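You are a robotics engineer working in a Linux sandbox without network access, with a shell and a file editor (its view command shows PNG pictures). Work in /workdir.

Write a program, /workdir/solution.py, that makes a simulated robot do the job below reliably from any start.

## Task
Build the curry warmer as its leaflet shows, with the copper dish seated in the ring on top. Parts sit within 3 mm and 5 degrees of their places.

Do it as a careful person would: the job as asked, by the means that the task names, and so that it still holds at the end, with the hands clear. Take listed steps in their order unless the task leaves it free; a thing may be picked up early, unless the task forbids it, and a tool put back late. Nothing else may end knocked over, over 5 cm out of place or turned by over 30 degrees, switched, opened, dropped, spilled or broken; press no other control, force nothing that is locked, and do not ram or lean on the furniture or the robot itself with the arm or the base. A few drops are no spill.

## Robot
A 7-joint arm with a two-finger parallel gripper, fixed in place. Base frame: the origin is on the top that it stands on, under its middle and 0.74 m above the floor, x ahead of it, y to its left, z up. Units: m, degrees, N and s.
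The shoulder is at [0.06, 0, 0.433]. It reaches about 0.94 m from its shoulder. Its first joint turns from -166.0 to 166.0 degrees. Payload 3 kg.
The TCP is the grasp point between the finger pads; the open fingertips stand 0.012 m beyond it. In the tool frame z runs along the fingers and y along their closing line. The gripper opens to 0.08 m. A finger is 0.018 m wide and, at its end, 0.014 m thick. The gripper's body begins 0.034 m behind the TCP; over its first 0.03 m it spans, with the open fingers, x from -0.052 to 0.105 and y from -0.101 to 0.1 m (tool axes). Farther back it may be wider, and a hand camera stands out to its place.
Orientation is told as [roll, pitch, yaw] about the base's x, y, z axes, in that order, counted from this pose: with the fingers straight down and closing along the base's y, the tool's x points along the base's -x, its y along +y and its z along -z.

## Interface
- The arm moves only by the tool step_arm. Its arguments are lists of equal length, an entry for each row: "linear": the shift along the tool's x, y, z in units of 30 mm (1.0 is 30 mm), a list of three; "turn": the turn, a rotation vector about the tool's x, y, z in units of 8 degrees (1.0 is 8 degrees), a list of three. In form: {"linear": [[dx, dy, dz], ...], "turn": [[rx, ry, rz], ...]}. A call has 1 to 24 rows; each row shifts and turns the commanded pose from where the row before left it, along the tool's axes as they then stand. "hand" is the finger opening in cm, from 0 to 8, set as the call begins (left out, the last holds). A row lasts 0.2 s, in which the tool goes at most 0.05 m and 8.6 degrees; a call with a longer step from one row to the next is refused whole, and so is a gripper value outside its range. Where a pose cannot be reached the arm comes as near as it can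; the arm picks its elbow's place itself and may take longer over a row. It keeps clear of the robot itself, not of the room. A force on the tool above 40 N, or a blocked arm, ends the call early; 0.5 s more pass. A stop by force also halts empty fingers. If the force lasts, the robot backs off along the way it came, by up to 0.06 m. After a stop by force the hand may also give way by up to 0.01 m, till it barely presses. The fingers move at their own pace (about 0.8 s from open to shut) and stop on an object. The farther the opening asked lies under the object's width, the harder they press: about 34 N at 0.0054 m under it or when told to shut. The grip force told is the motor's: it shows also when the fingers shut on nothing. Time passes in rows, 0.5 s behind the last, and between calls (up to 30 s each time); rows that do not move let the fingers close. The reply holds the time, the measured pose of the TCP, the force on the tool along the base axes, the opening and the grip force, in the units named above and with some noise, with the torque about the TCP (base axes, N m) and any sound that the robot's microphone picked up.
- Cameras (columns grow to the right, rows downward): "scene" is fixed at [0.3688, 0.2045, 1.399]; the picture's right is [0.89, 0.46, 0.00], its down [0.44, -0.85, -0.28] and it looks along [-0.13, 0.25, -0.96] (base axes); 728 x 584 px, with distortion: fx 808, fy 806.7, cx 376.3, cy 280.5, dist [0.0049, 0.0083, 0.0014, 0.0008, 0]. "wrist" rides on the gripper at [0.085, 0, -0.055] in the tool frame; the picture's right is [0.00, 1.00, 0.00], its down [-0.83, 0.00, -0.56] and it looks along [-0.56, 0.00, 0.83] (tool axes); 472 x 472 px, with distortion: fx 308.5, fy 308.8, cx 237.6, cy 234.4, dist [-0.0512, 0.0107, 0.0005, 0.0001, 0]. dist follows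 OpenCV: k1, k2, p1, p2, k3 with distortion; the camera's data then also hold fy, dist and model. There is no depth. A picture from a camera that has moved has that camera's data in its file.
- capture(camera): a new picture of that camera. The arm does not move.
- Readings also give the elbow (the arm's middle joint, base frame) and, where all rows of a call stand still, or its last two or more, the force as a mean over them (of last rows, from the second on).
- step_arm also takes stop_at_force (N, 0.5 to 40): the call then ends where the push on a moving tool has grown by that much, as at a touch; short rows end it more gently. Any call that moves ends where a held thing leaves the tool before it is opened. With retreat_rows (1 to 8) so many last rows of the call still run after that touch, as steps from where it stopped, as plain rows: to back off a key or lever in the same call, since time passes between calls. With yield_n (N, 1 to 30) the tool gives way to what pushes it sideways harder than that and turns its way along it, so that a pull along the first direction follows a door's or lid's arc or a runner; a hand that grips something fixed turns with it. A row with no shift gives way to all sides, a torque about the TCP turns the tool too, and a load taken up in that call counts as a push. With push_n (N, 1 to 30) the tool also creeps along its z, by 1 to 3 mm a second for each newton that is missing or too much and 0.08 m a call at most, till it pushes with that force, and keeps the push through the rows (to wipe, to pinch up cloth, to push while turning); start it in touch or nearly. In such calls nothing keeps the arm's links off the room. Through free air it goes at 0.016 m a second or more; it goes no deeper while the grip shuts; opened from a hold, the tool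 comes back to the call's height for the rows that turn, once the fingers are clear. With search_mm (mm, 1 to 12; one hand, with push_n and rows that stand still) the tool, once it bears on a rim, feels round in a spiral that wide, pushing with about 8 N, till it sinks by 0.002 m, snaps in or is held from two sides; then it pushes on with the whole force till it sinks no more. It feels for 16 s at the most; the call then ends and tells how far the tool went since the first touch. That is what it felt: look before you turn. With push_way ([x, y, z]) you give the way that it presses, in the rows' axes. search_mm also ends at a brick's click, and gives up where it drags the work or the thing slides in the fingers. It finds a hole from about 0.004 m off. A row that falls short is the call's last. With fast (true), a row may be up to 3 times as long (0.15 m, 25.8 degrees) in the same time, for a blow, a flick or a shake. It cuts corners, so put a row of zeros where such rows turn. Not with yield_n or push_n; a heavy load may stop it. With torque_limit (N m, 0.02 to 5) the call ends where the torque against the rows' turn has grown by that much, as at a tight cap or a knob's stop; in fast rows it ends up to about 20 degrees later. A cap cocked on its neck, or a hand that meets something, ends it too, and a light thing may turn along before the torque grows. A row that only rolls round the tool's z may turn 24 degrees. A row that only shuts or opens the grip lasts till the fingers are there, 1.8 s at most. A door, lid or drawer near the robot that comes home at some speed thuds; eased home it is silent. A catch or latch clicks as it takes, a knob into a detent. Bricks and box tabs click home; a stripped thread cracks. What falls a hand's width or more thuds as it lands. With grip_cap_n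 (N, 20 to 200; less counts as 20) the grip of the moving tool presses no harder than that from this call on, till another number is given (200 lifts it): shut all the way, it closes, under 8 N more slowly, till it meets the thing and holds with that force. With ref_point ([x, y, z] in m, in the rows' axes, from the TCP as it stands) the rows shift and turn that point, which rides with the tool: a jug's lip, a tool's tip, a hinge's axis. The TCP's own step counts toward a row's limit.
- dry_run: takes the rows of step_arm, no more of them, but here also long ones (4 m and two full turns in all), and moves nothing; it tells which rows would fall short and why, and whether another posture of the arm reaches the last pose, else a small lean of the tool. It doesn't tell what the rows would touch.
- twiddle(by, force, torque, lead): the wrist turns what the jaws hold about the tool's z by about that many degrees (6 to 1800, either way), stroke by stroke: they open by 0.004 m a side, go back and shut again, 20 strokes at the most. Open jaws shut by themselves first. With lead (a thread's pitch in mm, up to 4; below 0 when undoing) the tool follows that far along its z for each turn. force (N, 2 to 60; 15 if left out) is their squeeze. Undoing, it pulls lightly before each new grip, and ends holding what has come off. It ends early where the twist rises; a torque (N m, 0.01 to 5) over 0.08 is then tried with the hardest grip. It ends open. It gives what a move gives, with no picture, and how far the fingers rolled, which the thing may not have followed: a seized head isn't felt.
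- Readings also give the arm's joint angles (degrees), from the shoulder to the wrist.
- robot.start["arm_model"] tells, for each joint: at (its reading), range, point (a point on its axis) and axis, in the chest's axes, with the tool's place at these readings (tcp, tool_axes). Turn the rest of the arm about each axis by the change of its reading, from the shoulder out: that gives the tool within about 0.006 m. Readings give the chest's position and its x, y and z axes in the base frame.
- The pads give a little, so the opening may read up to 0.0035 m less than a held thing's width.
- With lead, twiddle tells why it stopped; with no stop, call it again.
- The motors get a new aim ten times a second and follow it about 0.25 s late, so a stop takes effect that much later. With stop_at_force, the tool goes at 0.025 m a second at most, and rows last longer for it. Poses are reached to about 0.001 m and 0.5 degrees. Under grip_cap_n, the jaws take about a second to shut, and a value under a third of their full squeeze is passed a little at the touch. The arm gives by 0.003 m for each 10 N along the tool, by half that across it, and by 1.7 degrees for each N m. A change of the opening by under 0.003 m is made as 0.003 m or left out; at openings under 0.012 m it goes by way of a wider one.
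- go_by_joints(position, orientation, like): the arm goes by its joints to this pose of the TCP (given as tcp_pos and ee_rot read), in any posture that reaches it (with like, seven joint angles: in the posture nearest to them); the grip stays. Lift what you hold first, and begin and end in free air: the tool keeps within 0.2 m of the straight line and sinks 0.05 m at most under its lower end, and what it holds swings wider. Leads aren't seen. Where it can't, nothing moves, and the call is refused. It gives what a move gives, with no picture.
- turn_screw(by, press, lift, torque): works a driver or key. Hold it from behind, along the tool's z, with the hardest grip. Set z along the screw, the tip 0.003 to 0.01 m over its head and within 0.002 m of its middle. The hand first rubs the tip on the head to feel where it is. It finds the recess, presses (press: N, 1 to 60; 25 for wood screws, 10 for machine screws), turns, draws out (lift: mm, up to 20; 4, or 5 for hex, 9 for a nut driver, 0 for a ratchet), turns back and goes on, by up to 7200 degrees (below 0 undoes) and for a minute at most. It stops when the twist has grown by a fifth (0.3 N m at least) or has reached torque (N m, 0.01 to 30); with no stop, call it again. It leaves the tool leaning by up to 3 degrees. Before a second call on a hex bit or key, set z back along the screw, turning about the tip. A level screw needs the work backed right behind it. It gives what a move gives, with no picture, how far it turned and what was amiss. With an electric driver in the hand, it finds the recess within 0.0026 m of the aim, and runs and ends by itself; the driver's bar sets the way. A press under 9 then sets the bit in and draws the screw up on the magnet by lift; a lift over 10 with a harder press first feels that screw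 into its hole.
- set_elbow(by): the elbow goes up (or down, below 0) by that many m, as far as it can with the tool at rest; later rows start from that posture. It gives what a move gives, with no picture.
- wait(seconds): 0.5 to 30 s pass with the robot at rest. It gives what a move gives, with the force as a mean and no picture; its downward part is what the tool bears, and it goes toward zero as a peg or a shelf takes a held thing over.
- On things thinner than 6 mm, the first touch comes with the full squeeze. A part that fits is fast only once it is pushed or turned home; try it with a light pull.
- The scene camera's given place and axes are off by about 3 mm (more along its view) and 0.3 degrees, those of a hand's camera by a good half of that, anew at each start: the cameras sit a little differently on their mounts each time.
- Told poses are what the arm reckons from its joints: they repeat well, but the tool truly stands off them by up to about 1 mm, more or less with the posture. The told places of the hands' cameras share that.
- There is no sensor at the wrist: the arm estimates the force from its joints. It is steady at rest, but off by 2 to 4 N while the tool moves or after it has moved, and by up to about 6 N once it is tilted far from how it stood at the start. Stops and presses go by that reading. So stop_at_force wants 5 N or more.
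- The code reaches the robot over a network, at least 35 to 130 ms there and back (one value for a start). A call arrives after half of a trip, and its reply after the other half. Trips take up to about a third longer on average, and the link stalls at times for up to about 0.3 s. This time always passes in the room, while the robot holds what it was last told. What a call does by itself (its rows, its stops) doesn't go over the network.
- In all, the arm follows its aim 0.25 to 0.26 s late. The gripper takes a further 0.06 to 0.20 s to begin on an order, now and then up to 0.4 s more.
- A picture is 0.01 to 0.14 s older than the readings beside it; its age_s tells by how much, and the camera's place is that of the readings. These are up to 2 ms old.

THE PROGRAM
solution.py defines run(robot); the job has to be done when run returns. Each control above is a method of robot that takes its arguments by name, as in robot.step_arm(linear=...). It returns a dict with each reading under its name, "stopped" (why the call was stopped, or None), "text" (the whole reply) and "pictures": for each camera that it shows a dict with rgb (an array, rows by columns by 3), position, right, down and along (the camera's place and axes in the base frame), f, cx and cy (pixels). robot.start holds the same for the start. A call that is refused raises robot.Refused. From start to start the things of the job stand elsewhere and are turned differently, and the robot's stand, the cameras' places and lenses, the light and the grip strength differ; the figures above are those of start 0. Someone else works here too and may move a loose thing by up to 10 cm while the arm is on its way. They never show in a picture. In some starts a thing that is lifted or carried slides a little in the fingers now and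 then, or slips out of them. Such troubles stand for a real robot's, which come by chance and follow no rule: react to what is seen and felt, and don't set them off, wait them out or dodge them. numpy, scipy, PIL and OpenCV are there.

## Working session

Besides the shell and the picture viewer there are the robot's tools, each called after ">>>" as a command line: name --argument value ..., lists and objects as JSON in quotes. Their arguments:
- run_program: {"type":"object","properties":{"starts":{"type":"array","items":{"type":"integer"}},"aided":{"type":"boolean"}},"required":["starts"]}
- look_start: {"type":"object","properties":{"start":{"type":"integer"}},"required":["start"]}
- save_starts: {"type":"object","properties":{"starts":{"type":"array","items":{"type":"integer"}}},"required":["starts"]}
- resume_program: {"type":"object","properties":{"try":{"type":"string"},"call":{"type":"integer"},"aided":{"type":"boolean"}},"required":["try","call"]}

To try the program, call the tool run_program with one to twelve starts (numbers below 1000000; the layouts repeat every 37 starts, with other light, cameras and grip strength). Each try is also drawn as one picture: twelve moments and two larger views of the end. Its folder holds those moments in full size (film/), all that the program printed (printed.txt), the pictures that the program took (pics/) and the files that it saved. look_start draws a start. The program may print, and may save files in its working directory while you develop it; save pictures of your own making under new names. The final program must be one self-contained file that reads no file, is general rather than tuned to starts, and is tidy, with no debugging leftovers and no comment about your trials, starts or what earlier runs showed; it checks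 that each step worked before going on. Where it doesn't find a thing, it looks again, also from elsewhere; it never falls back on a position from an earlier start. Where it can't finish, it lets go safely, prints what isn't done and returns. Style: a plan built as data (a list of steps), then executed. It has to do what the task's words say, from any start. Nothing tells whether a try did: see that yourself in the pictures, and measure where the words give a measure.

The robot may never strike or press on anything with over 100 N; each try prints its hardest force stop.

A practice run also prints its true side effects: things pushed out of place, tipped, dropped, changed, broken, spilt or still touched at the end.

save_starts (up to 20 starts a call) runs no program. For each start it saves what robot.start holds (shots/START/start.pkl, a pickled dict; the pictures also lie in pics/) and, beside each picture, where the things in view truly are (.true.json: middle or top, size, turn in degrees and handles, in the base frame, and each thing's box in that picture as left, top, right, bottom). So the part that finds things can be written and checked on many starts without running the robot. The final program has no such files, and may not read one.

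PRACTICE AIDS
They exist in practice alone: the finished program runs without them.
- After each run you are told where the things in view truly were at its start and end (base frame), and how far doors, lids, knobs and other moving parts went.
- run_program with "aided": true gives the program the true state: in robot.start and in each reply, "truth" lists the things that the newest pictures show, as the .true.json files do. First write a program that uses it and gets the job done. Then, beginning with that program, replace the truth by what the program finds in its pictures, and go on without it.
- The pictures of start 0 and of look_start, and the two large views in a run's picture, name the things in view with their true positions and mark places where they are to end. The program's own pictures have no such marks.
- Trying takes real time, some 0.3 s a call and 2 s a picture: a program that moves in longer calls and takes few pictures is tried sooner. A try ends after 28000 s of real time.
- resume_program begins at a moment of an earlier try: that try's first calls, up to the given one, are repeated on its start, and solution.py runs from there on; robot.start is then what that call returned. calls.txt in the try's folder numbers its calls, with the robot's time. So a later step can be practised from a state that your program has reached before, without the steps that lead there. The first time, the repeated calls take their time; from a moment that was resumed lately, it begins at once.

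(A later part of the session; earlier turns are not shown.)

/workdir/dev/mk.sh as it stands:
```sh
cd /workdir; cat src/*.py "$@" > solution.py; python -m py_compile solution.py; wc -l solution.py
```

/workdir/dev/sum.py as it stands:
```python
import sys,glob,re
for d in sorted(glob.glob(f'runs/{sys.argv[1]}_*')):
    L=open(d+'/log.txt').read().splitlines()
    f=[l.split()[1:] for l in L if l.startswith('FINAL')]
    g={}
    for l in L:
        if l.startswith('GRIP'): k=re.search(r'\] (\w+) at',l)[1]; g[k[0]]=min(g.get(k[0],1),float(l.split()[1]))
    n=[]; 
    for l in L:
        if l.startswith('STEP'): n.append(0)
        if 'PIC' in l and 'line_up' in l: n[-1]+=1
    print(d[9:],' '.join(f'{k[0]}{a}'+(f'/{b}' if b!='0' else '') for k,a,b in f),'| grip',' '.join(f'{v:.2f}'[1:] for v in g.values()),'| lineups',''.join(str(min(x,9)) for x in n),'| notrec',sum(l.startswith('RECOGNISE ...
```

>>> run_program --starts '[1023,1024,1025,1026,1027,1028,1029,1030,1031,1032,1033,1035]' --aided true

```text
start 1023: the program ran to its end; ended at 608 s after 458 calls; force stops 0; side effects: none; picture: runs/024_start1023/film.png
truly, at the start (base frame, m): warmer base middle [0.229, 0.437, 0.009], turned 126.0 degrees; brass post middle [-0.023, 0.287, 0.047], turned 46.0 degrees; brass post middle [0.007, 0.319, 0.047], turned 46.0 degrees; brass post middle [0.037, 0.351, 0.047], turned 46.0 degrees; brass post middle [0.068, 0.382, 0.047], turned 46.0 degrees; red tealight middle [0.035, 0.632, 0.008], turned 150.0 degrees; red tealight middle [-0.004, 0.563, 0.008], turned -93.0 degrees; top ring middle [-0.09, 0.42, 0.018], turned 70.0 degrees; copper curry dish middle [0.315, 0.649, 0.032], turned 137.0 degrees; ring rest middle [-0.09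, 0.42, 0.007], turned 70.0 degrees; post holder middle [0.022, 0.335, 0.009], turned 46.0 degrees; curry warmer leaflet middle [-0.091, 0.727, 0.133], turned 45.0 degrees
truly, at the end (base frame, m): warmer base middle [0.229, 0.437, 0.009], turned 126.0 degrees; brass post middle [0.219, 0.374, 0.047], turned 35.0 degrees; brass post middle [0.292, 0.427, 0.047], turned -7.0 degrees; brass post middle [0.239, 0.5, 0.047], turned 42.0 degrees; top ring middle [0.229, 0.437, 0.08], turned 36.0 degrees; copper curry dish middle [0.229, 0.437, 0.11], turned 126.0 degrees
The curry warmer is built.

start 1024: the program ran to its end; ended at 636 s after 482 calls; force stops 0; side effects: none; picture: runs/024_start1024/film.png
truly, at the start (base frame, m): warmer base middle [0.281, 0.45, 0.009], turned 32.0 degrees; brass post middle [0.019, 0.314, 0.047], turned 40.0 degrees; brass post middle [0.053, 0.343, 0.047], turned 40.0 degrees; brass post middle [0.086, 0.371, 0.047], turned 40.0 degrees; brass post middle [0.12, 0.4, 0.047], turned 40.0 degrees; red tealight middle [0.198, 0.561, 0.008], turned -82.0 degrees; red tealight middle [0.025, 0.593, 0.008], turned 119.0 degrees; top ring middle [-0.065, 0.403, 0.018], turned 47.0 degrees; copper curry dish middle [0.158, 0.712, 0.032], turned -144.0 degrees
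truly, at the end (base frame, m): warmer base middle [0.281, 0.45, 0.009], turned 32.0 degrees; brass post middle [0.267, 0.387, 0.047], turned -20.0 degrees; top ring middle [0.282, 0.45, 0.08], turned 32.0 degrees; copper curry dish middle [0.281, 0.45, 0.11], turned -148.0 degrees
copper dish: the part is no longer where it was seen
The curry warmer is built.

start 1025: the program ran to its end; ended at 615 s after 466 calls; force stops 0; side effects: none; picture: runs/024_start1025/film.png
truly, at the start (base frame, m): warmer base middle [0.378, 0.206, 0.009], turned 86.0 degrees; brass post middle [0.118, 0.231, 0.047], turned 3.0 degrees; brass post middle [0.162, 0.234, 0.047], turned 3.0 degrees; brass post middle [0.206, 0.236, 0.047], turned 3.0 degrees; brass post middle [0.25, 0.238, 0.047], turned 3.0 degrees; red tealight middle [0.028, 0.403, 0.008], turned -139.0 degrees; red tealight middle [0.299, 0.077, 0.008], turned 180.0 degrees; top ring middle [0.187, 0.391, 0.018], turned -1.0 degrees; copper curry dish middle [0.637, 0.181, 0.032], turned -148.0 degrees
truly, at the end (base frame, m): warmer base middle [0.378, 0.206, 0.009], turned 86.0 degrees; top ring middle [0.378, 0.207, 0.08], turned -4.0 degrees; copper curry dish middle [0.378, 0.205, 0.11], turned -93.0 degrees; post holder middle [0.184, 0.235, 0.009], turned 3.0 degrees
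The curry warmer is built.

start 1026: the program ran to its end; ended at 606 s after 467 calls; force stops 0; side effects: none; picture: runs/024_start1026/film.png
truly, at the start (base frame, m): warmer base middle [0.451, 0.33, 0.009], turned -14.0 degrees; brass post middle [0.186, 0.098, 0.047], turned 32.0 degrees; brass post middle [0.224, 0.121, 0.047], turned 32.0 degrees; brass post middle [0.261, 0.144, 0.047], turned 32.0 degrees; brass post middle [0.299, 0.167, 0.047], turned 32.0 degrees; red tealight middle [0.363, 0.196, 0.008], turned 80.0 degrees; red tealight middle [0.471, 0.138, 0.008], turned -168.0 degrees; top ring middle [0.26, 0.352, 0.018], turned -3.0 degrees; copper curry dish middle [0.692, 0.241, 0.032], turned -74.0 degrees; ring rest middle [0.26, 0.352, 0.007], turned -3.0 degrees; curry warmer leaflet middle [0.45, 0.629, 0.133], turned 0.0 degrees; post holder middle [0.243, 0.132, 0.009], turned 32.0 degrees; red crank middle [-0.042, 0.395, 0.025], turned 0.0 degrees; bridge bar middle [-0.045, 0.34, 0.018], turned 0.0 degrees; mill parts rest middle [-0.045, 0.395, 0.007], turned 0.0 degrees
truly, at the end (base frame, m): warmer base middle [0.451, 0.33, 0.009], turned -14.0 degrees; brass post middle [0.484, 0.275, 0.047], turned -29.0 degrees; brass post middle [0.396, 0.297, 0.047], turned -1.0 degrees; top ring middle [0.45, 0.329, 0.08], turned -14.0 degrees; copper curry dish middle [0.45, 0.331, 0.11], turned -13.0 degrees; post holder middle [0.243, 0.133, 0.009], turned 32.0 degrees; ring rest middle [0.26, 0.353, 0.007], turned -3.0 degrees
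The curry warmer is built.

start 1027: the program ran to its end; ended at 770 s after 581 calls; force stops 0; side effects: none; picture: runs/024_start1027/film.png
truly, at the start (base frame, m): warmer base middle [0.612, -0.085, 0.009], turned -44.0 degrees; brass post middle [0.298, -0.123, 0.047], turned -61.0 degrees; brass post middle [0.32, -0.161, 0.047], turned -61.0 degrees; brass post middle [0.341, -0.2, 0.047], turned -61.0 degrees; brass post middle [0.363, -0.238, 0.047], turned -61.0 degrees; red tealight middle [0.362, -0.03, 0.008], turned -141.0 degrees; red tealight middle [0.487, -0.256, 0.008], turned 90.0 degrees; top ring middle [0.513, 0.089, 0.018], turned -45.0 degrees; copper curry dish middle [0.718, -0.305, 0.032], turned 170.0 degrees; ring rest middle [0.513, 0.089, 0.007], turned -45.0 degrees; red crank middle [0.285, 0.273, 0.025], turned -45.0 degrees; bridge bar middle [0.244, 0.237, 0.018], turned -45.0 degrees; mill parts rest middle [0.283, 0.276, 0.007], turned -45.0 degrees; nylon washer middle [0.304, 0.34, 0.016], turned -45.0 degrees; curry warmer leaflet middle [0.799, 0.078, 0.133], turned -43.0 degrees; mill drawer middle [0.176, 0.121, 0.018], turned -45.0 degrees
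truly, at the end (base frame, m): warmer base middle [0.612, -0.085, 0.009], turned -44.0 degrees; brass post middle [0.548, -0.087, 0.047], turned -39.0 degrees; top ring middle [0.612, -0.085, 0.08], turned -43.0 degrees; copper curry dish middle [0.613, -0.084, 0.11], turned 138.0 degrees; post holder middle [0.33, -0.181, 0.009], turned -61.0 degrees
post 1: the part has left the fingers
post 1: the part has left the fingers
copper dish: the part is no longer where it was seen
The curry warmer is built.

start 1028: the program ran to its end; ended at 601 s after 463 calls; force stops 0; side effects: none; picture: runs/024_start1028/film.png
truly, at the start (base frame, m): warmer base middle [0.465, -0.209, 0.009], turned 127.0 degrees; brass post middle [0.283, 0.006, 0.047], turned -43.0 degrees; brass post middle [0.315, -0.024, 0.047], turned -43.0 degrees; brass post middle [0.347, -0.054, 0.047], turned -43.0 degrees; brass post middle [0.379, -0.084, 0.047], turned -43.0 degrees; red tealight middle [0.403, 0.05, 0.008], turned -23.0 degrees; red tealight middle [0.321, 0.119, 0.008], turned 168.0 degrees; top ring middle [0.568, 0.01, 0.018], turned -57.0 degrees; copper curry dish middle [0.766, -0.226, 0.032], turned -45.0 degrees; post holder middle [0.331, -0.039, 0.009], turned -43.0 degrees; ring rest middle [0.568, 0.01, 0.007], turned -57.0 degrees
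truly, at the end (base frame, m): warmer base middle [0.465, -0.209, 0.009], turned 127.0 degrees; brass post middle [0.402, -0.201, 0.047], turned -59.0 degrees; top ring middle [0.466, -0.21, 0.08], turned -53.0 degrees; copper curry dish middle [0.465, -0.21, 0.11], turned -52.0 degrees; post holder middle [0.331, -0.036, 0.009], turned -43.0 degrees
The curry warmer is built.

start 1029: the program ran to its end; ended at 646 s after 491 calls; force stops 0; side effects: none; picture: runs/024_start1029/film.png
truly, at the start (base frame, m): warmer base middle [0.583, -0.123, 0.009], turned -48.0 degrees; brass post middle [0.249, -0.028, 0.047], turned -27.0 degrees; brass post middle [0.288, -0.048, 0.047], turned -27.0 degrees; brass post middle [0.327, -0.068, 0.047], turned -27.0 degrees; brass post middle [0.366, -0.088, 0.047], turned -27.0 degrees; red tealight middle [0.414, -0.224, 0.008], turned 7.0 degrees; red tealight middle [0.392, 0.026, 0.008], turned 58.0 degrees; top ring middle [0.487, 0.125, 0.018], turned -39.0 degrees; copper curry dish middle [0.773, -0.276, 0.032], turned -148.0 degrees; post holder middle [0.308, -0.058, 0.009], turned -27.0 degrees; ring rest middle [0.487, 0.125, 0.007], turned -39.0 degrees
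truly, at the end (base frame, m): warmer base middle [0.583, -0.123, 0.009], turned -48.0 degrees; brass post middle [0.519, -0.12, 0.047], turned -27.0 degrees; brass post middle [0.58, -0.187, 0.047], turned -21.0 degrees; brass post middle [0.647, -0.127, 0.047], turned -28.0 degrees; red tealight middle [0.601, -0.143, 0.021], turned 61.0 degrees; top ring middle [0.583, -0.123, 0.08], turned -48.0 degrees; copper curry dish middle [0.583, -0.124, 0.11], turned 131.0 degrees; post holder middle [0.307, -0.06, 0.009], turned -27.0 degrees
copper dish: the part is no longer where it was seen
The curry warmer is built.

start 1030: the program ran to its end; ended at 600 s after 456 calls; force stops 0; side effects: none; picture: runs/024_start1030/film.png
truly, at the start (base frame, m): warmer base middle [0.196, 0.611, 0.009], turned -40.0 degrees; brass post middle [0.1, 0.324, 0.047], turned 17.0 degrees; brass post middle [0.143, 0.337, 0.047], turned 17.0 degrees; brass post middle [0.185, 0.35, 0.047], turned 17.0 degrees; brass post middle [0.227, 0.363, 0.047], turned 17.0 degrees; red tealight middle [-0.044, 0.393, 0.008], turned 69.0 degrees; red tealight middle [0.293, 0.527, 0.008], turned 60.0 degrees; top ring middle [-0.006, 0.555, 0.018], turned 44.0 degrees; copper curry dish middle [0.356, 0.757, 0.032], turned 135.0 degrees; post holder middle [0.164, 0.344, 0.009], turned 17.0 degrees; ring rest middle [-0.006, 0.555, 0.007], turned 44.0 degrees
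truly, at the end (base frame, m): warmer base middle [0.196, 0.611, 0.009], turned -40.0 degrees; brass post middle [0.132, 0.605, 0.047], turned 35.0 degrees; brass post middle [0.202, 0.547, 0.047], turned 48.0 degrees; brass post middle [0.259, 0.617, 0.047], turned -25.0 degrees; top ring middle [0.196, 0.611, 0.08], turned 50.0 degrees; copper curry dish middle [0.197, 0.611, 0.11], turned 141.0 degrees; post holder middle [0.163, 0.344, 0.009], turned 17.0 degrees
The curry warmer is built.

start 1031: the program ran to its end; ended at 597 s after 454 calls; force stops 0; side effects: none; picture: runs/024_start1031/film.png
truly, at the start (base frame, m): warmer base middle [0.095, -0.528, 0.009], turned -96.0 degrees; brass post middle [0.118, -0.248, 0.047], turned -109.0 degrees; brass post middle [0.103, -0.29, 0.047], turned -109.0 degrees; brass post middle [0.089, -0.332, 0.047], turned -109.0 degrees; brass post middle [0.075, -0.373, 0.047], turned -109.0 degrees; red tealight middle [0.359, -0.487, 0.008], turned 96.0 degrees; red tealight middle [0.414, -0.57, 0.008], turned 62.0 degrees; top ring middle [0.267, -0.301, 0.018], turned -74.0 degrees; copper curry dish middle [0.214, -0.74, 0.032], turned -4.0 degrees; ring rest middle [0.267, -0.301, 0.007], turned -74.0 degrees; curry warmer leaflet middle [0.576, -0.493, 0.133], turned -90.0 degrees; post holder middle [0.096, -0.311, 0.009], turned -109.0 degrees; bridge bar middle [0.29, -0.055, 0.018], turned -90.0 degrees; red crank middle [0.345, -0.059, 0.025], turned -90.0 degrees; mill parts rest middle [0.345, -0.055, 0.007], turned -90.0 degrees; nylon washer middle [0.405, -0.025, 0.016], turned -90.0 degrees
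truly, at the end (base frame, m): warmer base middle [0.095, -0.528, 0.009], turned -96.0 degrees; brass post middle [0.054, -0.478, 0.047], turned -114.0 degrees; top ring middle [0.094, -0.528, 0.08], turned -96.0 degrees; copper curry dish middle [0.095, -0.528, 0.11], turned -96.0 degrees; post holder middle [0.096, -0.311, 0.009], turned -109.0 degrees
The curry warmer is built.

start 1032: the program ran to its end; ended at 611 s after 450 calls; force stops 0; side effects: none; picture: runs/024_start1032/film.png
truly, at the start (base frame, m): warmer base middle [0.37, 0.555, 0.009], turned -72.0 degrees; brass post middle [0.003, 0.415, 0.047], turned 41.0 degrees; brass post middle [0.036, 0.444, 0.047], turned 41.0 degrees; brass post middle [0.069, 0.473, 0.047], turned 41.0 degrees; brass post middle [0.102, 0.502, 0.047], turned 41.0 degrees; red tealight middle [0.231, 0.443, 0.008], turned 131.0 degrees; top ring middle [-0.055, 0.531, 0.018], turned 43.0 degrees; copper curry dish middle [0.236, 0.781, 0.032], turned -54.0 degrees; post holder middle [0.052, 0.458, 0.009], turned 41.0 degrees; ring rest middle [-0.055, 0.531, 0.007], turned 43.0 degrees
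truly, at the end (base frame, m): warmer base middle [0.37, 0.555, 0.009], turned -72.0 degrees; brass post middle [0.341, 0.498, 0.047], turned 6.0 degrees; top ring middle [0.369, 0.555, 0.08], turned 19.0 degrees; copper curry dish middle [0.37, 0.555, 0.11], turned -71.0 degrees
post 2: the part has left the fingers
The curry warmer is built.

start 1033: the program ran to its end; ended at 697 s after 506 calls; force stops 0; side effects: none; picture: runs/024_start1033/film.png
truly, at the start (base frame, m): warmer base middle [0.27, -0.503, 0.009], turned 89.0 degrees; brass post middle [0.109, -0.219, 0.047], turned -66.0 degrees; brass post middle [0.126, -0.259, 0.047], turned -66.0 degrees; brass post middle [0.144, -0.299, 0.047], turned -66.0 degrees; brass post middle [0.162, -0.34, 0.047], turned -66.0 degrees; red tealight middle [0.133, -0.485, 0.008], turned -105.0 degrees; red tealight middle [0.474, -0.476, 0.008], turned -21.0 degrees; top ring middle [0.4, -0.239, 0.018], turned -71.0 degrees; copper curry dish middle [0.233, -0.731, 0.032], turned 146.0 degrees; post holder middle [0.135, -0.279, 0.009], turned -66.0 degrees
truly, at the end (base frame, m): warmer base middle [0.27, -0.503, 0.009], turned 89.0 degrees; brass post middle [0.225, -0.458, 0.047], turned -36.0 degrees; top ring middle [0.27, -0.502, 0.08], turned -90.0 degrees; copper curry dish middle [0.27, -0.502, 0.11], turned 89.0 degrees; post holder middle [0.135, -0.279, 0.009], turned -67.0 degrees
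tealight 2: the part has left the fingers
The curry warmer is built.

start 1035: the program ran to its end; ended at 618 s after 470 calls; force stops 0; side effects: none; picture: runs/024_start1035/film.png
truly, at the start (base frame, m): warmer base middle [0.262, 0.207, 0.009], turned -88.0 degrees; brass post middle [0.164, 0.481, 0.047], turned -66.0 degrees; brass post middle [0.182, 0.441, 0.047], turned -66.0 degrees; brass post middle [0.199, 0.401, 0.047], turned -66.0 degrees; brass post middle [0.217, 0.361, 0.047], turned -66.0 degrees; red tealight middle [0.403, 0.171, 0.008], turned -32.0 degrees; red tealight middle [0.423, 0.529, 0.008], turned -78.0 degrees; top ring middle [0.388, 0.402, 0.018], turned -90.0 degrees; copper curry dish middle [0.401, -0.012, 0.032], turned 75.0 degrees; post holder middle [0.191, 0.421, 0.009], turned -66.0 degrees; mill drawer middle [0.21, 0.661, 0.018], turned -90.0 degrees; ring rest middle [0.388, 0.402, 0.007], turned -90.0 degrees
truly, at the end (base frame, m): warmer base middle [0.262, 0.207, 0.009], turned -88.0 degrees; top ring middle [0.262, 0.206, 0.08], turned -178.0 degrees; copper curry dish middle [0.261, 0.207, 0.11], turned 92.0 degrees; ring rest middle [0.388, 0.402, 0.007], turned -90.0 degrees
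The curry warmer is built.
```

```bash
cd /workdir && python dev/sum.py 024 | cut -c1-150; grep -h DOUBT runs/024_*/log.txt | sort | uniq -c; grep -h "SEATED False" runs/024_*/log.txt; python - <<'E'
import glob,re,numpy as np
R={}
for d in glob.glob('runs/02[234]_*'):
    for l in open(d+'/log.txt'):
        if l.startswith('STEP'): k=l.split()[1]
        if l.startswith('SEATED True'): R.setdefault(k,[]).append([float(x) for x in re.findall(r'-?\d+\.\d*',l)])
for k,v in R.items():
    v=np.array(v); r=np.hypot(v[:,0],v[:,1]); print(k,len(v),'xy mean %.1f max %.1f'%(r.mean(),r.max()),'z %.1f..%.1f'%(v[:,2].min(),v[:,2].max()))
E
awk '/STEP post 1/,/STEP post 2/' runs/024_start1027/log.txt | grep "RECOG\|TROUBLE\|GRIP\|'hand': 0}\|MADE\|SETIN" | cut -c1-160 | head -20
```

```text
start1023 t1.2 t0.9 p0.2 p0.2 p0.2 p0.2 r0.0 d0.0 | grip .87 .73 .72 .71 | lineups 22222200000023 | notrec 0 notconf 0 short 0 ref 1
start1024 t1.1 t0.3 p0.5 p0.8 p0.8 p0.5 r1.0 d0.0 | grip .88 .73 .74 .74 | lineups 222222000000202 | notrec 1 notconf 1 short 0 ref 1
start1025 t1.1 t0.1 p0.3 p0.3 p0.3 p1.2 r1.0 d1.0/1 | grip .88 .76 .71 .76 | lineups 22222200000022 | notrec 0 notconf 0 short 0 ref 0
start1026 t0.5 t1.3 p0.9 p0.9 p0.1 p0.1 r1.4 d1.4/1 | grip .88 .74 .76 .76 | lineups 22222200000022 | notrec 0 notconf 0 short 0 ref 0
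start1027 t1.0 t1.0 p0.9 p1.0 p0.9 p0.9 r0.0/1 d1.4/2 | grip .89 .75 .75 .75 | lineups 22005222000000202 | notrec 1 notconf 1 short 0 ref 0
start1028 t0.5 t0.6 p0.6 p1.1 p1.0 p0.4 r1.4/1 d1.0/1 | grip .89 .79 .73 .79 | lineups 22222200000022 | notrec 0 notconf 0 short 0 ref 0
start1029 t0.9 t0.1 p0.7 p0.4 p0.4 p0.4 r0.0 d1.0/1 | grip .89 .72 .78 .76 | lineups 222222000000202 | notrec 0 notconf 1 short 0 ref 0
start1030 t0.9 t0.5 p0.5 p0.9 p0.5 p0.5 r0.0 d1.0/1 | grip .90 .72 .78 .76 | lineups 22222200000023 | notrec 0 notconf 0 short 0 ref 1
start1031 t0.8 t1.5 p0.4 p0.4 p0.8 p0.8 r0.0 d0.0 | grip .90 .74 .74 .78 | lineups 22222200000022 | notrec 0 notconf 0 short 0 ref 0
start1032 t0.8 t0.9 p1.1 p0.1 p0.1 p1.0 r1.0/1 d0.0/1 | grip .87 .70 .72 .73 | lineups 222002200000022 | notrec 0 notconf 0 short 0 ref 1
start1033 t0.5 t0.5 p1.1 p0.5 p1.2 p1.2 r0.0/1 d1.0 | grip .85 .64 .72 .76 | lineups 202232200000023 | notrec 0 notconf 0 short 0 ref 0
start1035 t0.9 t0.1 p0.9 p0.9 p0.4 p0.7 r1.0 d1.0 | grip .90 .69 .76 .77 | lineups 22222200000022 | notrec 0 notconf 0 short 0 ref 0
     12 DOUBT []
SEATED False [-43.4 -93.3 -23.4]
tealight 96 xy mean 0.7 max 1.7 z -1.6..1.2
post 192 xy mean 0.4 max 1.1 z -1.4..0.4
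top 36 xy mean 0.5 max 0.9 z -0.9..-0.3
copper 36 xy mean 0.7 max 2.2 z -1.3..-0.3
RECOGNISE True post at [ 0.3617 -0.2398  0.0465] yaw 158.3 tilt 0.0 ERR [-1.3 -1.8 -0.5] trueyaw -61.0 tilt 0
  #146 step_arm 1 {'hand': 0} [0.3628, -0.2389, 0.0612] [-0.2, 0.0, 136.1] F [-0.8, 1.3, 1.1] 0.0136 43.0 [-39, 32, 0, 151, -5, -4, -170] 199.9  
TROUBLE the part has left the fingers
RECOGNISE True post at [ 0.5393 -0.1859  0.007 ] yaw -144.0 tilt 90.0 ERR [-0.7 -1.9  0. ] trueyaw -54.0 tilt 90
  #176 step_arm 1 {'hand': 0} [0.5269, -0.1945, 0.0161] [0.0, -22.5, 36.2] F [1.6, 1.7, -0.6] 0.0129 43.0 [-57, 54, 30, 129, 24, -5, -100] 237.9  
TROUBLE the part has left the fingers
RECOGNISE True post at [ 0.5798 -0.1227  0.0239] yaw -35.0 tilt 87.7 ERR [-0.2 -1.7 -1.1] trueyaw 57.0 tilt 90
  #206 step_arm 1 {'hand': 0} [0.5929, -0.1318, 0.0339] [-0.1, -29.6, 146.2] F [-0.5, 1.2, 1.2] 0.0129 42.8 [-21, 55, 6, 95, 4, 58, -166] 276.4  
GRIP 0.75 [-9.4 -0.1 18.7] post at [ 0.6756 -0.0845  0.0859] yaw 66.7 tilt 0.4 ERR [-0.4  0.5 -2.1] trueyaw -172.0 tilt 2
GRIP 0.76 [-9.2 -0.5 18.8] post at [ 0.6757 -0.0835  0.0671] yaw 66.6 tilt 0.5 ERR [-0.3  0.5 -2.9] trueyaw -172.0 tilt 3
GRIP 0.78 [-9.3 -0.4 16.2] post at [ 0.6758 -0.0835  0.0693] yaw 66.6 tilt 0.3 ERR [-0.2  0.5  0.3] trueyaw -172.0 tilt 3
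GRIP 0.76 [-9.9 -0.5 16.7] post at [ 0.6751 -0.0825  0.0669] yaw 66.3 tilt 0.7 ERR [ 0.1  1.5 -0.1] trueyaw -172.0 tilt 4
GRIP 0.78 [-9.7 -0.3 15.4] post at [ 0.6755 -0.084   0.068 ] yaw 66.9 tilt 0.4 ERR [-0.5 -0.  -1. ] trueyaw -172.0 tilt 3
SETIN [-0.8  2.9  1.4]
RECOGNISE True post at [ 0.6758 -0.0855  0.0465] yaw 0.0 tilt 0.0 ERR [-0.2 -2.5 -0.5] trueyaw -172.0 tilt 0
RECOGNISE True post at [ 0.6758 -0.0857  0.0464] yaw 160.4 tilt 0.0 ERR [-0.2 -2.7 -0.6] trueyaw -172.0 tilt 0
```

```bash
cd /workdir && sh dev/mk.sh && cp solution.py dev/solution_final1.py && grep -n "#" solution.py | cut -c1-150 && grep -n "truth\|open(\|pickle\|print(" solution.py
```

```text
1551 solution.py
17:# ---------------------------------------------------------------- poses
29:MAST = np.array([-0.155, 0.175])  # stands on a corner of the robot's plate
91:# ---------------------------------------------------------------- the parts and the plan
112:    width: float    # between the fingers when it is held
113:    spare: float    # by how much they stand wider on the way to it and from it
114:    squeeze: float  # N at most
115:    symmetry: int   # turn about its axis after which it fits its seat again
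116:    entry: float    # how deep it goes into its seat
117:    gap: float      # how far over its seat it is let go; below 0 it is pressed on
118:    push: float     # N at which setting it down ends
119:    play: tuple     # how it may shift and turn in the fingers, in the tool's axes
137:    review: bool = False  # whether the parts before it are looked over first, as it shuts them in
180:# ---------------------------------------------------------------- room for the hand
225:    # With the wall behind it, and the strips along that wall where other leaflets may stand.
362:# ---------------------------------------------------------------- the arm
373:        self.held = None  # the part between the fingers
374:        self.grip = None  # the tool's pose in that part's frame
468:# ---------------------------------------------------------------- choosing poses and ways
470:OVER_ALL = 0.105      # higher than any loose thing
471:CARRY_HEIGHT = 0.042  # of a carried part's underside, where nothing tall stands
508:    aim: np.ndarray   # before the fingers shut
509:    grip: np.ndarray  # after it, as they may turn the part
571:        self.failed = []  # tool poses that have led to trouble
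736:# ---------------------------------------------------------------- pictures
834:# ---------------------------------------------------------------- how the things look
838:    patches: list      # (colour, weight, points): where a colour is expected or, with a weight below 0, is not
839:    rims: list = ()    # (radius, middle, number of points) of each circular edge
840:    lines: list = ()   # (start, end) of each straight edge
841:    bulge: tuple = ()  # (radius, height) of the rims among which the outer contour runs
842:    rods: list = ()    # (radius, start, end) of each cylinder whose sides show as edges
843:    marks: tuple = ()  # a patch that tells how the thing is turned about its axis
1059:# ---------------------------------------------------------------- finding the things
1306:# ---------------------------------------------------------------- building
1323:        self.table = None        # points that lie on the table for sure
1324:        self.taken_from = None   # the pose that the held part had
1325:        self.holder_home = None  # the pose in which the posts' holder was found
1326:        self.seated = {}         # the part of each step that is done
1419:    # Taking a part
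1487:    # Setting it down
1334:            print("The curry warmer is built.")
1337:            print(f"Not done: {left} ({trouble}).")
1347:                print(f"{name}: {trouble}")
```

>>> run_program --starts '[112,113,114,115,116,117,118,119,120,121,122,123]'

```text
start 112: the program ran to its end; ended at 604 s after 434 calls; force stops 0; side effects: none; picture: runs/025_start112/film.png
truly, at the start (base frame, m): warmer base middle [0.304, 0.431, 0.009], turned -133.0 degrees; brass post middle [-0.022, 0.266, 0.047], turned 13.0 degrees; brass post middle [0.021, 0.276, 0.047], turned 13.0 degrees; brass post middle [0.064, 0.286, 0.047], turned 13.0 degrees; brass post middle [0.107, 0.296, 0.047], turned 13.0 degrees; red tealight middle [0.07, 0.561, 0.008], turned 145.0 degrees; red tealight middle [0.183, 0.526, 0.008], turned -76.0 degrees; top ring middle [-0.083, 0.423, 0.018], turned 11.0 degrees; copper curry dish middle [0.235, 0.722, 0.032], turned 152.0 degrees; ring rest middle [-0.083, 0.423, 0.007], turned 11.0 degrees; post holder middle [0.043, 0.281, 0.009], turned 13.0 degrees; mill drawer middle [-0.086, 0.14, 0.018], turned 45.0 degrees; bridge bar middle [-0.201, 0.209, 0.018], turned 45.0 degrees; curry warmer leaflet middle [-0.055, 0.763, 0.133], turned 45.0 degrees; mill parts rest middle [-0.24, 0.248, 0.007], turned 45.0 degrees
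truly, at the end (base frame, m): warmer base middle [0.304, 0.431, 0.009], turned -133.0 degrees; brass post middle [0.307, 0.367, 0.047], turned 12.0 degrees; top ring middle [0.304, 0.431, 0.08], turned -43.0 degrees; copper curry dish middle [0.305, 0.431, 0.11], turned 47.0 degrees
tealight 1: the part is no longer where it was seen
The curry warmer is built.

start 113: the program ran to its end; ended at 587 s after 428 calls; force stops 0; side effects: none; picture: runs/025_start113/film.png
truly, at the start (base frame, m): warmer base middle [0.174, -0.45, 0.009], turned 82.0 degrees; brass post middle [0.026, -0.206, 0.047], turned -89.0 degrees; brass post middle [0.027, -0.25, 0.047], turned -89.0 degrees; brass post middle [0.028, -0.294, 0.047], turned -89.0 degrees; brass post middle [0.029, -0.338, 0.047], turned -89.0 degrees; red tealight middle [0.093, -0.206, 0.008], turned -102.0 degrees; red tealight middle [0.31, -0.457, 0.008], turned -164.0 degrees; top ring middle [0.358, -0.268, 0.018], turned -88.0 degrees; copper curry dish middle [0.182, -0.675, 0.032], turned 158.0 degrees; curry warmer leaflet middle [0.565, -0.449, 0.133], turned -91.0 degrees; ring rest middle [0.358, -0.268, 0.007], turned -88.0 degrees; post holder middle [0.027, -0.272, 0.009], turned -89.0 degrees
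truly, at the end (base frame, m): warmer base middle [0.174, -0.45, 0.009], turned 82.0 degrees; brass post middle [0.136, -0.399, 0.047], turned -49.0 degrees; brass post middle [0.123, -0.488, 0.047], turned -45.0 degrees; brass post middle [0.213, -0.5, 0.047], turned -86.0 degrees; red tealight middle [0.171, -0.476, 0.021], turned -150.0 degrees; top ring middle [0.174, -0.45, 0.08], turned -97.0 degrees; copper curry dish middle [0.174, -0.448, 0.11], turned -97.0 degrees; post holder middle [0.027, -0.272, 0.009], turned -89.0 degrees
The curry warmer is built.

start 114: the program ran to its end; ended at 565 s after 412 calls; force stops 0; side effects: none; picture: runs/025_start114/film.png
truly, at the start (base frame, m): warmer base middle [0.466, 0.386, 0.009], turned -64.0 degrees; brass post middle [0.275, 0.219, 0.047], turned 7.0 degrees; brass post middle [0.319, 0.225, 0.047], turned 7.0 degrees; brass post middle [0.363, 0.23, 0.047], turned 7.0 degrees; brass post middle [0.406, 0.235, 0.047], turned 7.0 degrees; red tealight middle [0.087, 0.288, 0.008], turned 174.0 degrees; red tealight middle [0.333, 0.089, 0.008], turned 42.0 degrees; top ring middle [0.238, 0.379, 0.018], turned 4.0 degrees; copper curry dish middle [0.683, 0.292, 0.032], turned 89.0 degrees; ring rest middle [0.238, 0.379, 0.007], turned 4.0 degrees; red crank middle [-0.042, 0.395, 0.025], turned 0.0 degrees; mill parts rest middle [-0.045, 0.395, 0.007], turned 0.0 degrees; nylon washer middle [-0.075, 0.455, 0.016], turned 0.0 degrees; bridge bar middle [-0.045, 0.34, 0.018], turned 0.0 degrees; mill drawer middle [-0.012, 0.21, 0.018], turned 0.0 degrees; curry warmer leaflet middle [0.45, 0.629, 0.133], turned 0.0 degrees
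truly, at the end (base frame, m): warmer base middle [0.466, 0.386, 0.009], turned -64.0 degrees; brass post middle [0.445, 0.325, 0.047], turned -14.0 degrees; brass post middle [0.526, 0.365, 0.047], turned -22.0 degrees; top ring middle [0.466, 0.386, 0.08], turned 26.0 degrees; copper curry dish middle [0.466, 0.386, 0.11], turned 117.0 degrees; post holder middle [0.338, 0.232, 0.009], turned 7.0 degrees
The curry warmer is built.

start 115: the program ran to its end; ended at 551 s after 418 calls; force stops 0; side effects: none; picture: runs/025_start115/film.png
truly, at the start (base frame, m): warmer base middle [0.202, 0.513, 0.009], turned 14.0 degrees; brass post middle [0.033, 0.265, 0.047], turned 42.0 degrees; brass post middle [0.066, 0.294, 0.047], turned 42.0 degrees; brass post middle [0.099, 0.323, 0.047], turned 42.0 degrees; brass post middle [0.132, 0.353, 0.047], turned 42.0 degrees; red tealight middle [-0.026, 0.364, 0.008], turned 164.0 degrees; red tealight middle [-0.008, 0.573, 0.008], turned -174.0 degrees; top ring middle [-0.117, 0.462, 0.018], turned 49.0 degrees; copper curry dish middle [0.327, 0.752, 0.032], turned -33.0 degrees
truly, at the end (base frame, m): warmer base middle [0.202, 0.513, 0.009], turned 14.0 degrees; brass post middle [0.169, 0.458, 0.047], turned 19.0 degrees; brass post middle [0.234, 0.568, 0.047], turned 63.0 degrees; top ring middle [0.201, 0.513, 0.08], turned 15.0 degrees; copper curry dish middle [0.202, 0.514, 0.11], turned 13.0 degrees; post holder middle [0.083, 0.308, 0.009], turned 41.0 degrees
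The curry warmer is built.

start 116: the program ran to its end; ended at 600 s after 457 calls; force stops 0; side effects: none; picture: runs/025_start116/film.png
truly, at the start (base frame, m): warmer base middle [0.405, 0.455, 0.009], turned 137.0 degrees; brass post middle [0.208, 0.246, 0.047], turned 73.0 degrees; brass post middle [0.221, 0.289, 0.047], turned 73.0 degrees; brass post middle [0.234, 0.331, 0.047], turned 73.0 degrees; brass post middle [0.247, 0.373, 0.047], turned 73.0 degrees; red tealight middle [0.115, 0.691, 0.008], turned 126.0 degrees; red tealight middle [0.169, 0.495, 0.008], turned 63.0 degrees; top ring middle [-0.036, 0.45, 0.018], turned 18.0 degrees; copper curry dish middle [0.307, 0.744, 0.032], turned -43.0 degrees; ring rest middle [-0.036, 0.45, 0.007], turned 18.0 degrees; curry warmer leaflet middle [-0.013, 0.786, 0.133], turned 45.0 degrees; post holder middle [0.228, 0.31, 0.009], turned 73.0 degrees; bridge bar middle [-0.166, 0.244, 0.018], turned 45.0 degrees; red crank middle [-0.203, 0.285, 0.025], turned 45.0 degrees; mill parts rest middle [-0.205, 0.283, 0.007], turned 45.0 degrees; mill drawer middle [-0.051, 0.176, 0.018], turned 45.0 degrees
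truly, at the end (base frame, m): warmer base middle [0.405, 0.455, 0.009], turned 137.0 degrees; brass post middle [0.341, 0.453, 0.047], turned 91.0 degrees; brass post middle [0.407, 0.391, 0.047], turned 32.0 degrees; top ring middle [0.405, 0.456, 0.08], turned -43.0 degrees; copper curry dish middle [0.405, 0.457, 0.11], turned -42.0 degrees; post holder middle [0.227, 0.31, 0.009], turned 74.0 degrees
tealight 2: the part does not sit in its place
copper dish: the part is no longer where it was seen
The curry warmer is built.

start 117: the program ran to its end; ended at 564 s after 438 calls; force stops 0; side effects: none; picture: runs/025_start117/film.png
truly, at the start (base frame, m): warmer base middle [0.195, 0.513, 0.009], turned 45.0 degrees; brass post middle [0.132, 0.283, 0.047], turned 46.0 degrees; brass post middle [0.163, 0.315, 0.047], turned 46.0 degrees; brass post middle [0.193, 0.346, 0.047], turned 46.0 degrees; brass post middle [0.224, 0.378, 0.047], turned 46.0 degrees; red tealight middle [0.07, 0.557, 0.008], turned 40.0 degrees; red tealight middle [0.117, 0.644, 0.008], turned 175.0 degrees; top ring middle [-0.025, 0.465, 0.018], turned 47.0 degrees; copper curry dish middle [0.286, 0.713, 0.032], turned 153.0 degrees; post holder middle [0.178, 0.331, 0.009], turned 46.0 degrees
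truly, at the end (base frame, m): warmer base middle [0.195, 0.513, 0.009], turned 45.0 degrees; brass post middle [0.195, 0.449, 0.047], turned 70.0 degrees; brass post middle [0.258, 0.513, 0.047], turned 21.0 degrees; top ring middle [0.195, 0.513, 0.08], turned 45.0 degrees; copper curry dish middle [0.195, 0.514, 0.11], turned 45.0 degrees; post holder middle [0.178, 0.33, 0.009], turned 46.0 degrees
tealight 2: the part is no longer where it was seen
The curry warmer is built.

start 118: the program ran to its end; ended at 621 s after 451 calls; force stops 0; side effects: none; picture: runs/025_start118/film.png
truly, at the start (base frame, m): warmer base middle [0.305, 0.431, 0.009], turned 114.0 degrees; brass post middle [0.055, 0.266, 0.047], turned 24.0 degrees; brass post middle [0.096, 0.284, 0.047], turned 24.0 degrees; brass post middle [0.136, 0.302, 0.047], turned 24.0 degrees; brass post middle [0.176, 0.319, 0.047], turned 24.0 degrees; red tealight middle [-0.098, 0.288, 0.008], turned 134.0 degrees; red tealight middle [0.209, 0.552, 0.008], turned 114.0 degrees; top ring middle [-0.005, 0.469, 0.018], turned 68.0 degrees; copper curry dish middle [0.242, 0.703, 0.032], turned 131.0 degrees
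truly, at the end (base frame, m): warmer base middle [0.305, 0.431, 0.009], turned 114.0 degrees; brass post middle [0.283, 0.371, 0.047], turned 18.0 degrees; top ring middle [0.305, 0.431, 0.08], turned 24.0 degrees; copper curry dish middle [0.306, 0.43, 0.11], turned 113.0 degrees; post holder middle [0.117, 0.293, 0.009], turned 24.0 degrees
post 2: the part has left the fingers
The curry warmer is built.

start 119: the program ran to its end; ended at 546 s after 408 calls; force stops 0; side effects: none; picture: runs/025_start119/film.png
truly, at the start (base frame, m): warmer base middle [0.132, 0.561, 0.009], turned 46.0 degrees; brass post middle [-0.04, 0.349, 0.047], turned 22.0 degrees; brass post middle [0.0, 0.366, 0.047], turned 22.0 degrees; brass post middle [0.041, 0.382, 0.047], turned 22.0 degrees; brass post middle [0.082, 0.398, 0.047], turned 22.0 degrees; red tealight middle [0.004, 0.62, 0.008], turned -168.0 degrees; red tealight middle [0.208, 0.285, 0.008], turned 146.0 degrees; top ring middle [-0.075, 0.507, 0.018], turned 47.0 degrees; copper curry dish middle [0.288, 0.729, 0.032], turned 169.0 degrees; post holder middle [0.021, 0.374, 0.009], turned 22.0 degrees; ring rest middle [-0.075, 0.507, 0.007], turned 47.0 degrees; mill drawer middle [-0.121, 0.176, 0.018], turned 45.0 degrees; curry warmer leaflet middle [-0.09, 0.8, 0.133], turned 46.0 degrees
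truly, at the end (base frame, m): warmer base middle [0.132, 0.561, 0.009], turned 46.0 degrees; brass post middle [0.133, 0.497, 0.047], turned -2.0 degrees; top ring middle [0.132, 0.562, 0.08], turned 46.0 degrees; copper curry dish middle [0.131, 0.56, 0.11], turned -133.0 degrees; post holder middle [0.021, 0.372, 0.009], turned 21.0 degrees
The curry warmer is built.

start 120: the program ran to its end; ended at 585 s after 438 calls; force stops 0; side effects: none; picture: runs/025_start120/film.png
truly, at the start (base frame, m): warmer base middle [0.117, 0.579, 0.009], turned 39.0 degrees; brass post middle [0.001, 0.321, 0.047], turned 39.0 degrees; brass post middle [0.035, 0.349, 0.047], turned 39.0 degrees; brass post middle [0.069, 0.376, 0.047], turned 39.0 degrees; brass post middle [0.104, 0.403, 0.047], turned 39.0 degrees; red tealight middle [0.007, 0.656, 0.008], turned -37.0 degrees; red tealight middle [0.278, 0.513, 0.008], turned -21.0 degrees; top ring middle [-0.058, 0.463, 0.018], turned 53.0 degrees; copper curry dish middle [0.342, 0.723, 0.032], turned -23.0 degrees
truly, at the end (base frame, m): warmer base middle [0.117, 0.579, 0.009], turned 39.0 degrees; brass post middle [0.11, 0.515, 0.047], turned 38.0 degrees; brass post middle [0.18, 0.572, 0.047], turned 57.0 degrees; top ring middle [0.117, 0.579, 0.08], turned 39.0 degrees; copper curry dish middle [0.117, 0.579, 0.11], turned 39.0 degrees; post holder middle [0.054, 0.362, 0.009], turned 38.0 degrees
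tealight 2: the part is no longer where it was seen
The curry warmer is built.

start 121: the program ran to its end; ended at 605 s after 444 calls; force stops 0; side effects: none; picture: runs/025_start121/film.png
truly, at the start (base frame, m): warmer base middle [0.671, 0.122, 0.009], turned 132.0 degrees; brass post middle [0.418, 0.288, 0.047], turned -3.0 degrees; brass post middle [0.462, 0.287, 0.047], turned -3.0 degrees; brass post middle [0.506, 0.285, 0.047], turned -3.0 degrees; brass post middle [0.55, 0.283, 0.047], turned -3.0 degrees; red tealight middle [0.331, 0.175, 0.008], turned -159.0 degrees; red tealight middle [0.65, 0.386, 0.008], turned 123.0 degrees; top ring middle [0.352, 0.43, 0.018], turned -6.0 degrees; copper curry dish middle [0.801, 0.395, 0.032], turned 97.0 degrees; bridge bar middle [0.105, 0.34, 0.018], turned 0.0 degrees; red crank middle [0.108, 0.395, 0.025], turned 0.0 degrees; mill parts rest middle [0.105, 0.395, 0.007], turned 0.0 degrees; nylon washer middle [0.075, 0.455, 0.016], turned 0.0 degrees; mill drawer middle [0.138, 0.21, 0.018], turned 0.0 degrees; ring rest middle [0.352, 0.43, 0.007], turned -6.0 degrees; mill case middle [-0.13, 0.285, 0.063], turned 0.0 degrees
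truly, at the end (base frame, m): warmer base middle [0.671, 0.122, 0.009], turned 132.0 degrees; brass post middle [0.667, 0.059, 0.047], turned -48.0 degrees; brass post middle [0.607, 0.126, 0.047], turned 6.0 degrees; top ring middle [0.67, 0.123, 0.08], turned -48.0 degrees; copper curry dish middle [0.671, 0.122, 0.11], turned 132.0 degrees
tealight 1: the part is no longer where it was seen
The curry warmer is built.

start 122: the program ran to its end; ended at 570 s after 418 calls; force stops 0; side effects: none; picture: runs/025_start122/film.png
truly, at the start (base frame, m): warmer base middle [0.137, 0.549, 0.009], turned 52.0 degrees; brass post middle [0.121, 0.24, 0.047], turned 69.0 degrees; brass post middle [0.136, 0.281, 0.047], turned 69.0 degrees; brass post middle [0.152, 0.322, 0.047], turned 69.0 degrees; brass post middle [0.168, 0.363, 0.047], turned 69.0 degrees; red tealight middle [-0.122, 0.286, 0.008], turned -34.0 degrees; red tealight middle [0.261, 0.426, 0.008], turned 85.0 degrees; top ring middle [-0.122, 0.452, 0.018], turned 48.0 degrees; copper curry dish middle [0.206, 0.786, 0.032], turned 43.0 degrees; ring rest middle [-0.122, 0.452, 0.007], turned 48.0 degrees; bridge bar middle [-0.237, 0.244, 0.018], turned 45.0 degrees; red crank middle [-0.273, 0.285, 0.025], turned 45.0 degrees; mill parts rest middle [-0.276, 0.283, 0.007], turned 45.0 degrees; nylon washer middle [-0.339, 0.304, 0.016], turned 45.0 degrees; mill drawer middle [-0.121, 0.176, 0.018], turned 45.0 degrees; post holder middle [0.144, 0.301, 0.009], turned 69.0 degrees
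truly, at the end (base frame, m): warmer base middle [0.137, 0.549, 0.009], turned 52.0 degrees; brass post middle [0.145, 0.486, 0.047], turned 70.0 degrees; top ring middle [0.137, 0.549, 0.08], turned 52.0 degrees; copper curry dish middle [0.137, 0.55, 0.11], turned 52.0 degrees; post holder middle [0.145, 0.301, 0.009], turned 69.0 degrees
The curry warmer is built.

start 123: the program ran to its end; ended at 602 s after 484 calls; force stops 0; side effects: none; picture: runs/025_start123/film.png
truly, at the start (base frame, m): warmer base middle [0.184, 0.512, 0.009], turned 40.0 degrees; brass post middle [0.182, 0.31, 0.047], turned 12.0 degrees; brass post middle [0.225, 0.319, 0.047], turned 12.0 degrees; brass post middle [0.268, 0.327, 0.047], turned 12.0 degrees; brass post middle [0.311, 0.336, 0.047], turned 12.0 degrees; red tealight middle [0.116, 0.397, 0.008], turned 43.0 degrees; red tealight middle [0.026, 0.588, 0.008], turned 142.0 degrees; top ring middle [-0.071, 0.434, 0.018], turned 34.0 degrees; copper curry dish middle [0.37, 0.667, 0.032], turned -41.0 degrees; curry warmer leaflet middle [-0.056, 0.763, 0.133], turned 45.0 degrees; ring rest middle [-0.071, 0.434, 0.007], turned 34.0 degrees
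truly, at the end (base frame, m): warmer base middle [0.184, 0.512, 0.009], turned 40.0 degrees; brass post middle [0.179, 0.448, 0.047], turned 34.0 degrees; brass post middle [0.248, 0.506, 0.047], turned 48.0 degrees; top ring middle [0.185, 0.512, 0.08], turned 39.0 degrees; copper curry dish middle [0.185, 0.512, 0.11], turned -141.0 degrees; post holder middle [0.247, 0.321, 0.009], turned 11.0 degrees
tealight 2: the part is no longer where it was seen
copper dish: the part does not sit in its place
The curry warmer is built.
```

```bash
cd /workdir && cat > dev/sheet_in.py <<'E'
import sys,glob,cv2,numpy as np
tiles=[]
for d in sorted(glob.glob(f'runs/{sys.argv[1]}_*')):
    for f in sorted(glob.glob(d+'/pics/*wrist.png'))[::-1]:
        im=cv2.imread(f); b,g,r=cv2.split(cv2.GaussianBlur(im,(0,0),1).astype(float)+4)
        m=((r/g>1.7)&(g/b<1.5)&(r>50)).astype(np.uint8); n,_,st,c=cv2.connectedComponentsWithStats(m)
        k=[i for i in range(1,n) if st[i,4]>900 and st[i,4]>.62*st[i,2]*st[i,3] and np.hypot(*(c[i]-236))<130]
        if len(k)==2:
            t=cv2.getRectSubPix(im,(320,320),(236.,246.)); cv2.putText(t,d[14:]+' #'+f.split('/')[-1][:3],(4,16),0,.55,(0,255,255),2); tiles.append(t); break
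while len(tiles)%6: tiles.append(0*tiles[0])
cv2.imwrite('/tmp/a.png',np.vstack([np.hstack(tiles[i:i+6]) for i in range(0,len(tiles),6)]))
E
python dev/sheet_in.py 025; python - <<'E'
import glob,cv2,numpy as np
rows=[]
for d,sl in (('runs/025_start116',slice(18,28)),('runs/025_start123',slice(-17,-7))):
    F=sorted(glob.glob(d+'/pics/*wrist.png'))[sl]; T=[]
    for f in F:
        t=cv2.resize(cv2.imread(f),(320,320),interpolation=cv2.INTER_AREA); cv2.putText(t,f.split('/')[-1][:3],(4,16),0,.55,(0,255,255),2); T.append(t)
    rows+=[np.hstack(T[:5]),np.hstack(T[5:])]
cv2.imwrite('/tmp/b.png',np.vstack(rows))
E
```

```text
(no output)
```

View /tmp/a.png

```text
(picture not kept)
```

View /tmp/b.png

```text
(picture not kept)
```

```bash
cd /workdir && ls runs/025_start116/pics | grep png | sed -n 33,50p | tr '\n' ' '; echo; ls runs/025_start123/pics | grep png | tail -11 | tr '\n' ' '; echo; cat runs/025_start116/pics/152_wrist.json | tr -d ' \n' | cut -c1-600; python - <<'E'
import glob,cv2,numpy as np
F=sorted(glob.glob('runs/025_start116/pics/*wrist.png')); T=[]
for f in F[27:32]+[f for f in F if 362<=int(f.split('/')[-1][:3])<=378][:5]:
    t=cv2.resize(cv2.imread(f),(380,380),interpolation=cv2.INTER_AREA); cv2.putText(t,f.split('/')[-1][:3],(4,16),0,.55,(0,255,255),2); T.append(t)
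while len(T)<10: T.append(0*T[0])
cv2.imwrite('/tmp/b.png',np.vstack([np.hstack(T[:5]),np.hstack(T[5:])]))
E
```

```text
149_wrist.png 152_wrist.png 159_scene.png 162_wrist.png 165_wrist.png 166_scene.png 169_wrist.png 172_wrist.png 181_wrist.png 195_wrist.png 198_wrist.png 211_wrist.png 214_wrist.png 215_scene.png 218_wrist.png 221_wrist.png 230_wrist.png 244_wrist.png 
457_wrist.png 460_wrist.png 473_wrist.png 476_wrist.png 482_scene.png 485_wrist.png 488_wrist.png 496_wrist.png 507_wrist.png 520_wrist.png 523_wrist.png 
{"position":[0.4027,0.3751,0.1751],"right":[-0.9856,-0.1693,0.0019],"down":[-0.1387,0.8142,0.5638],"along":[-0.0969,0.5554,-0.8259],"f":308.5,"cx":237.6,"cy":234.4,"fy":308.8,"dist":[-0.0512,0.0107,0.0005,0.0001,0],"model":"radial","age_s":0.028}
```

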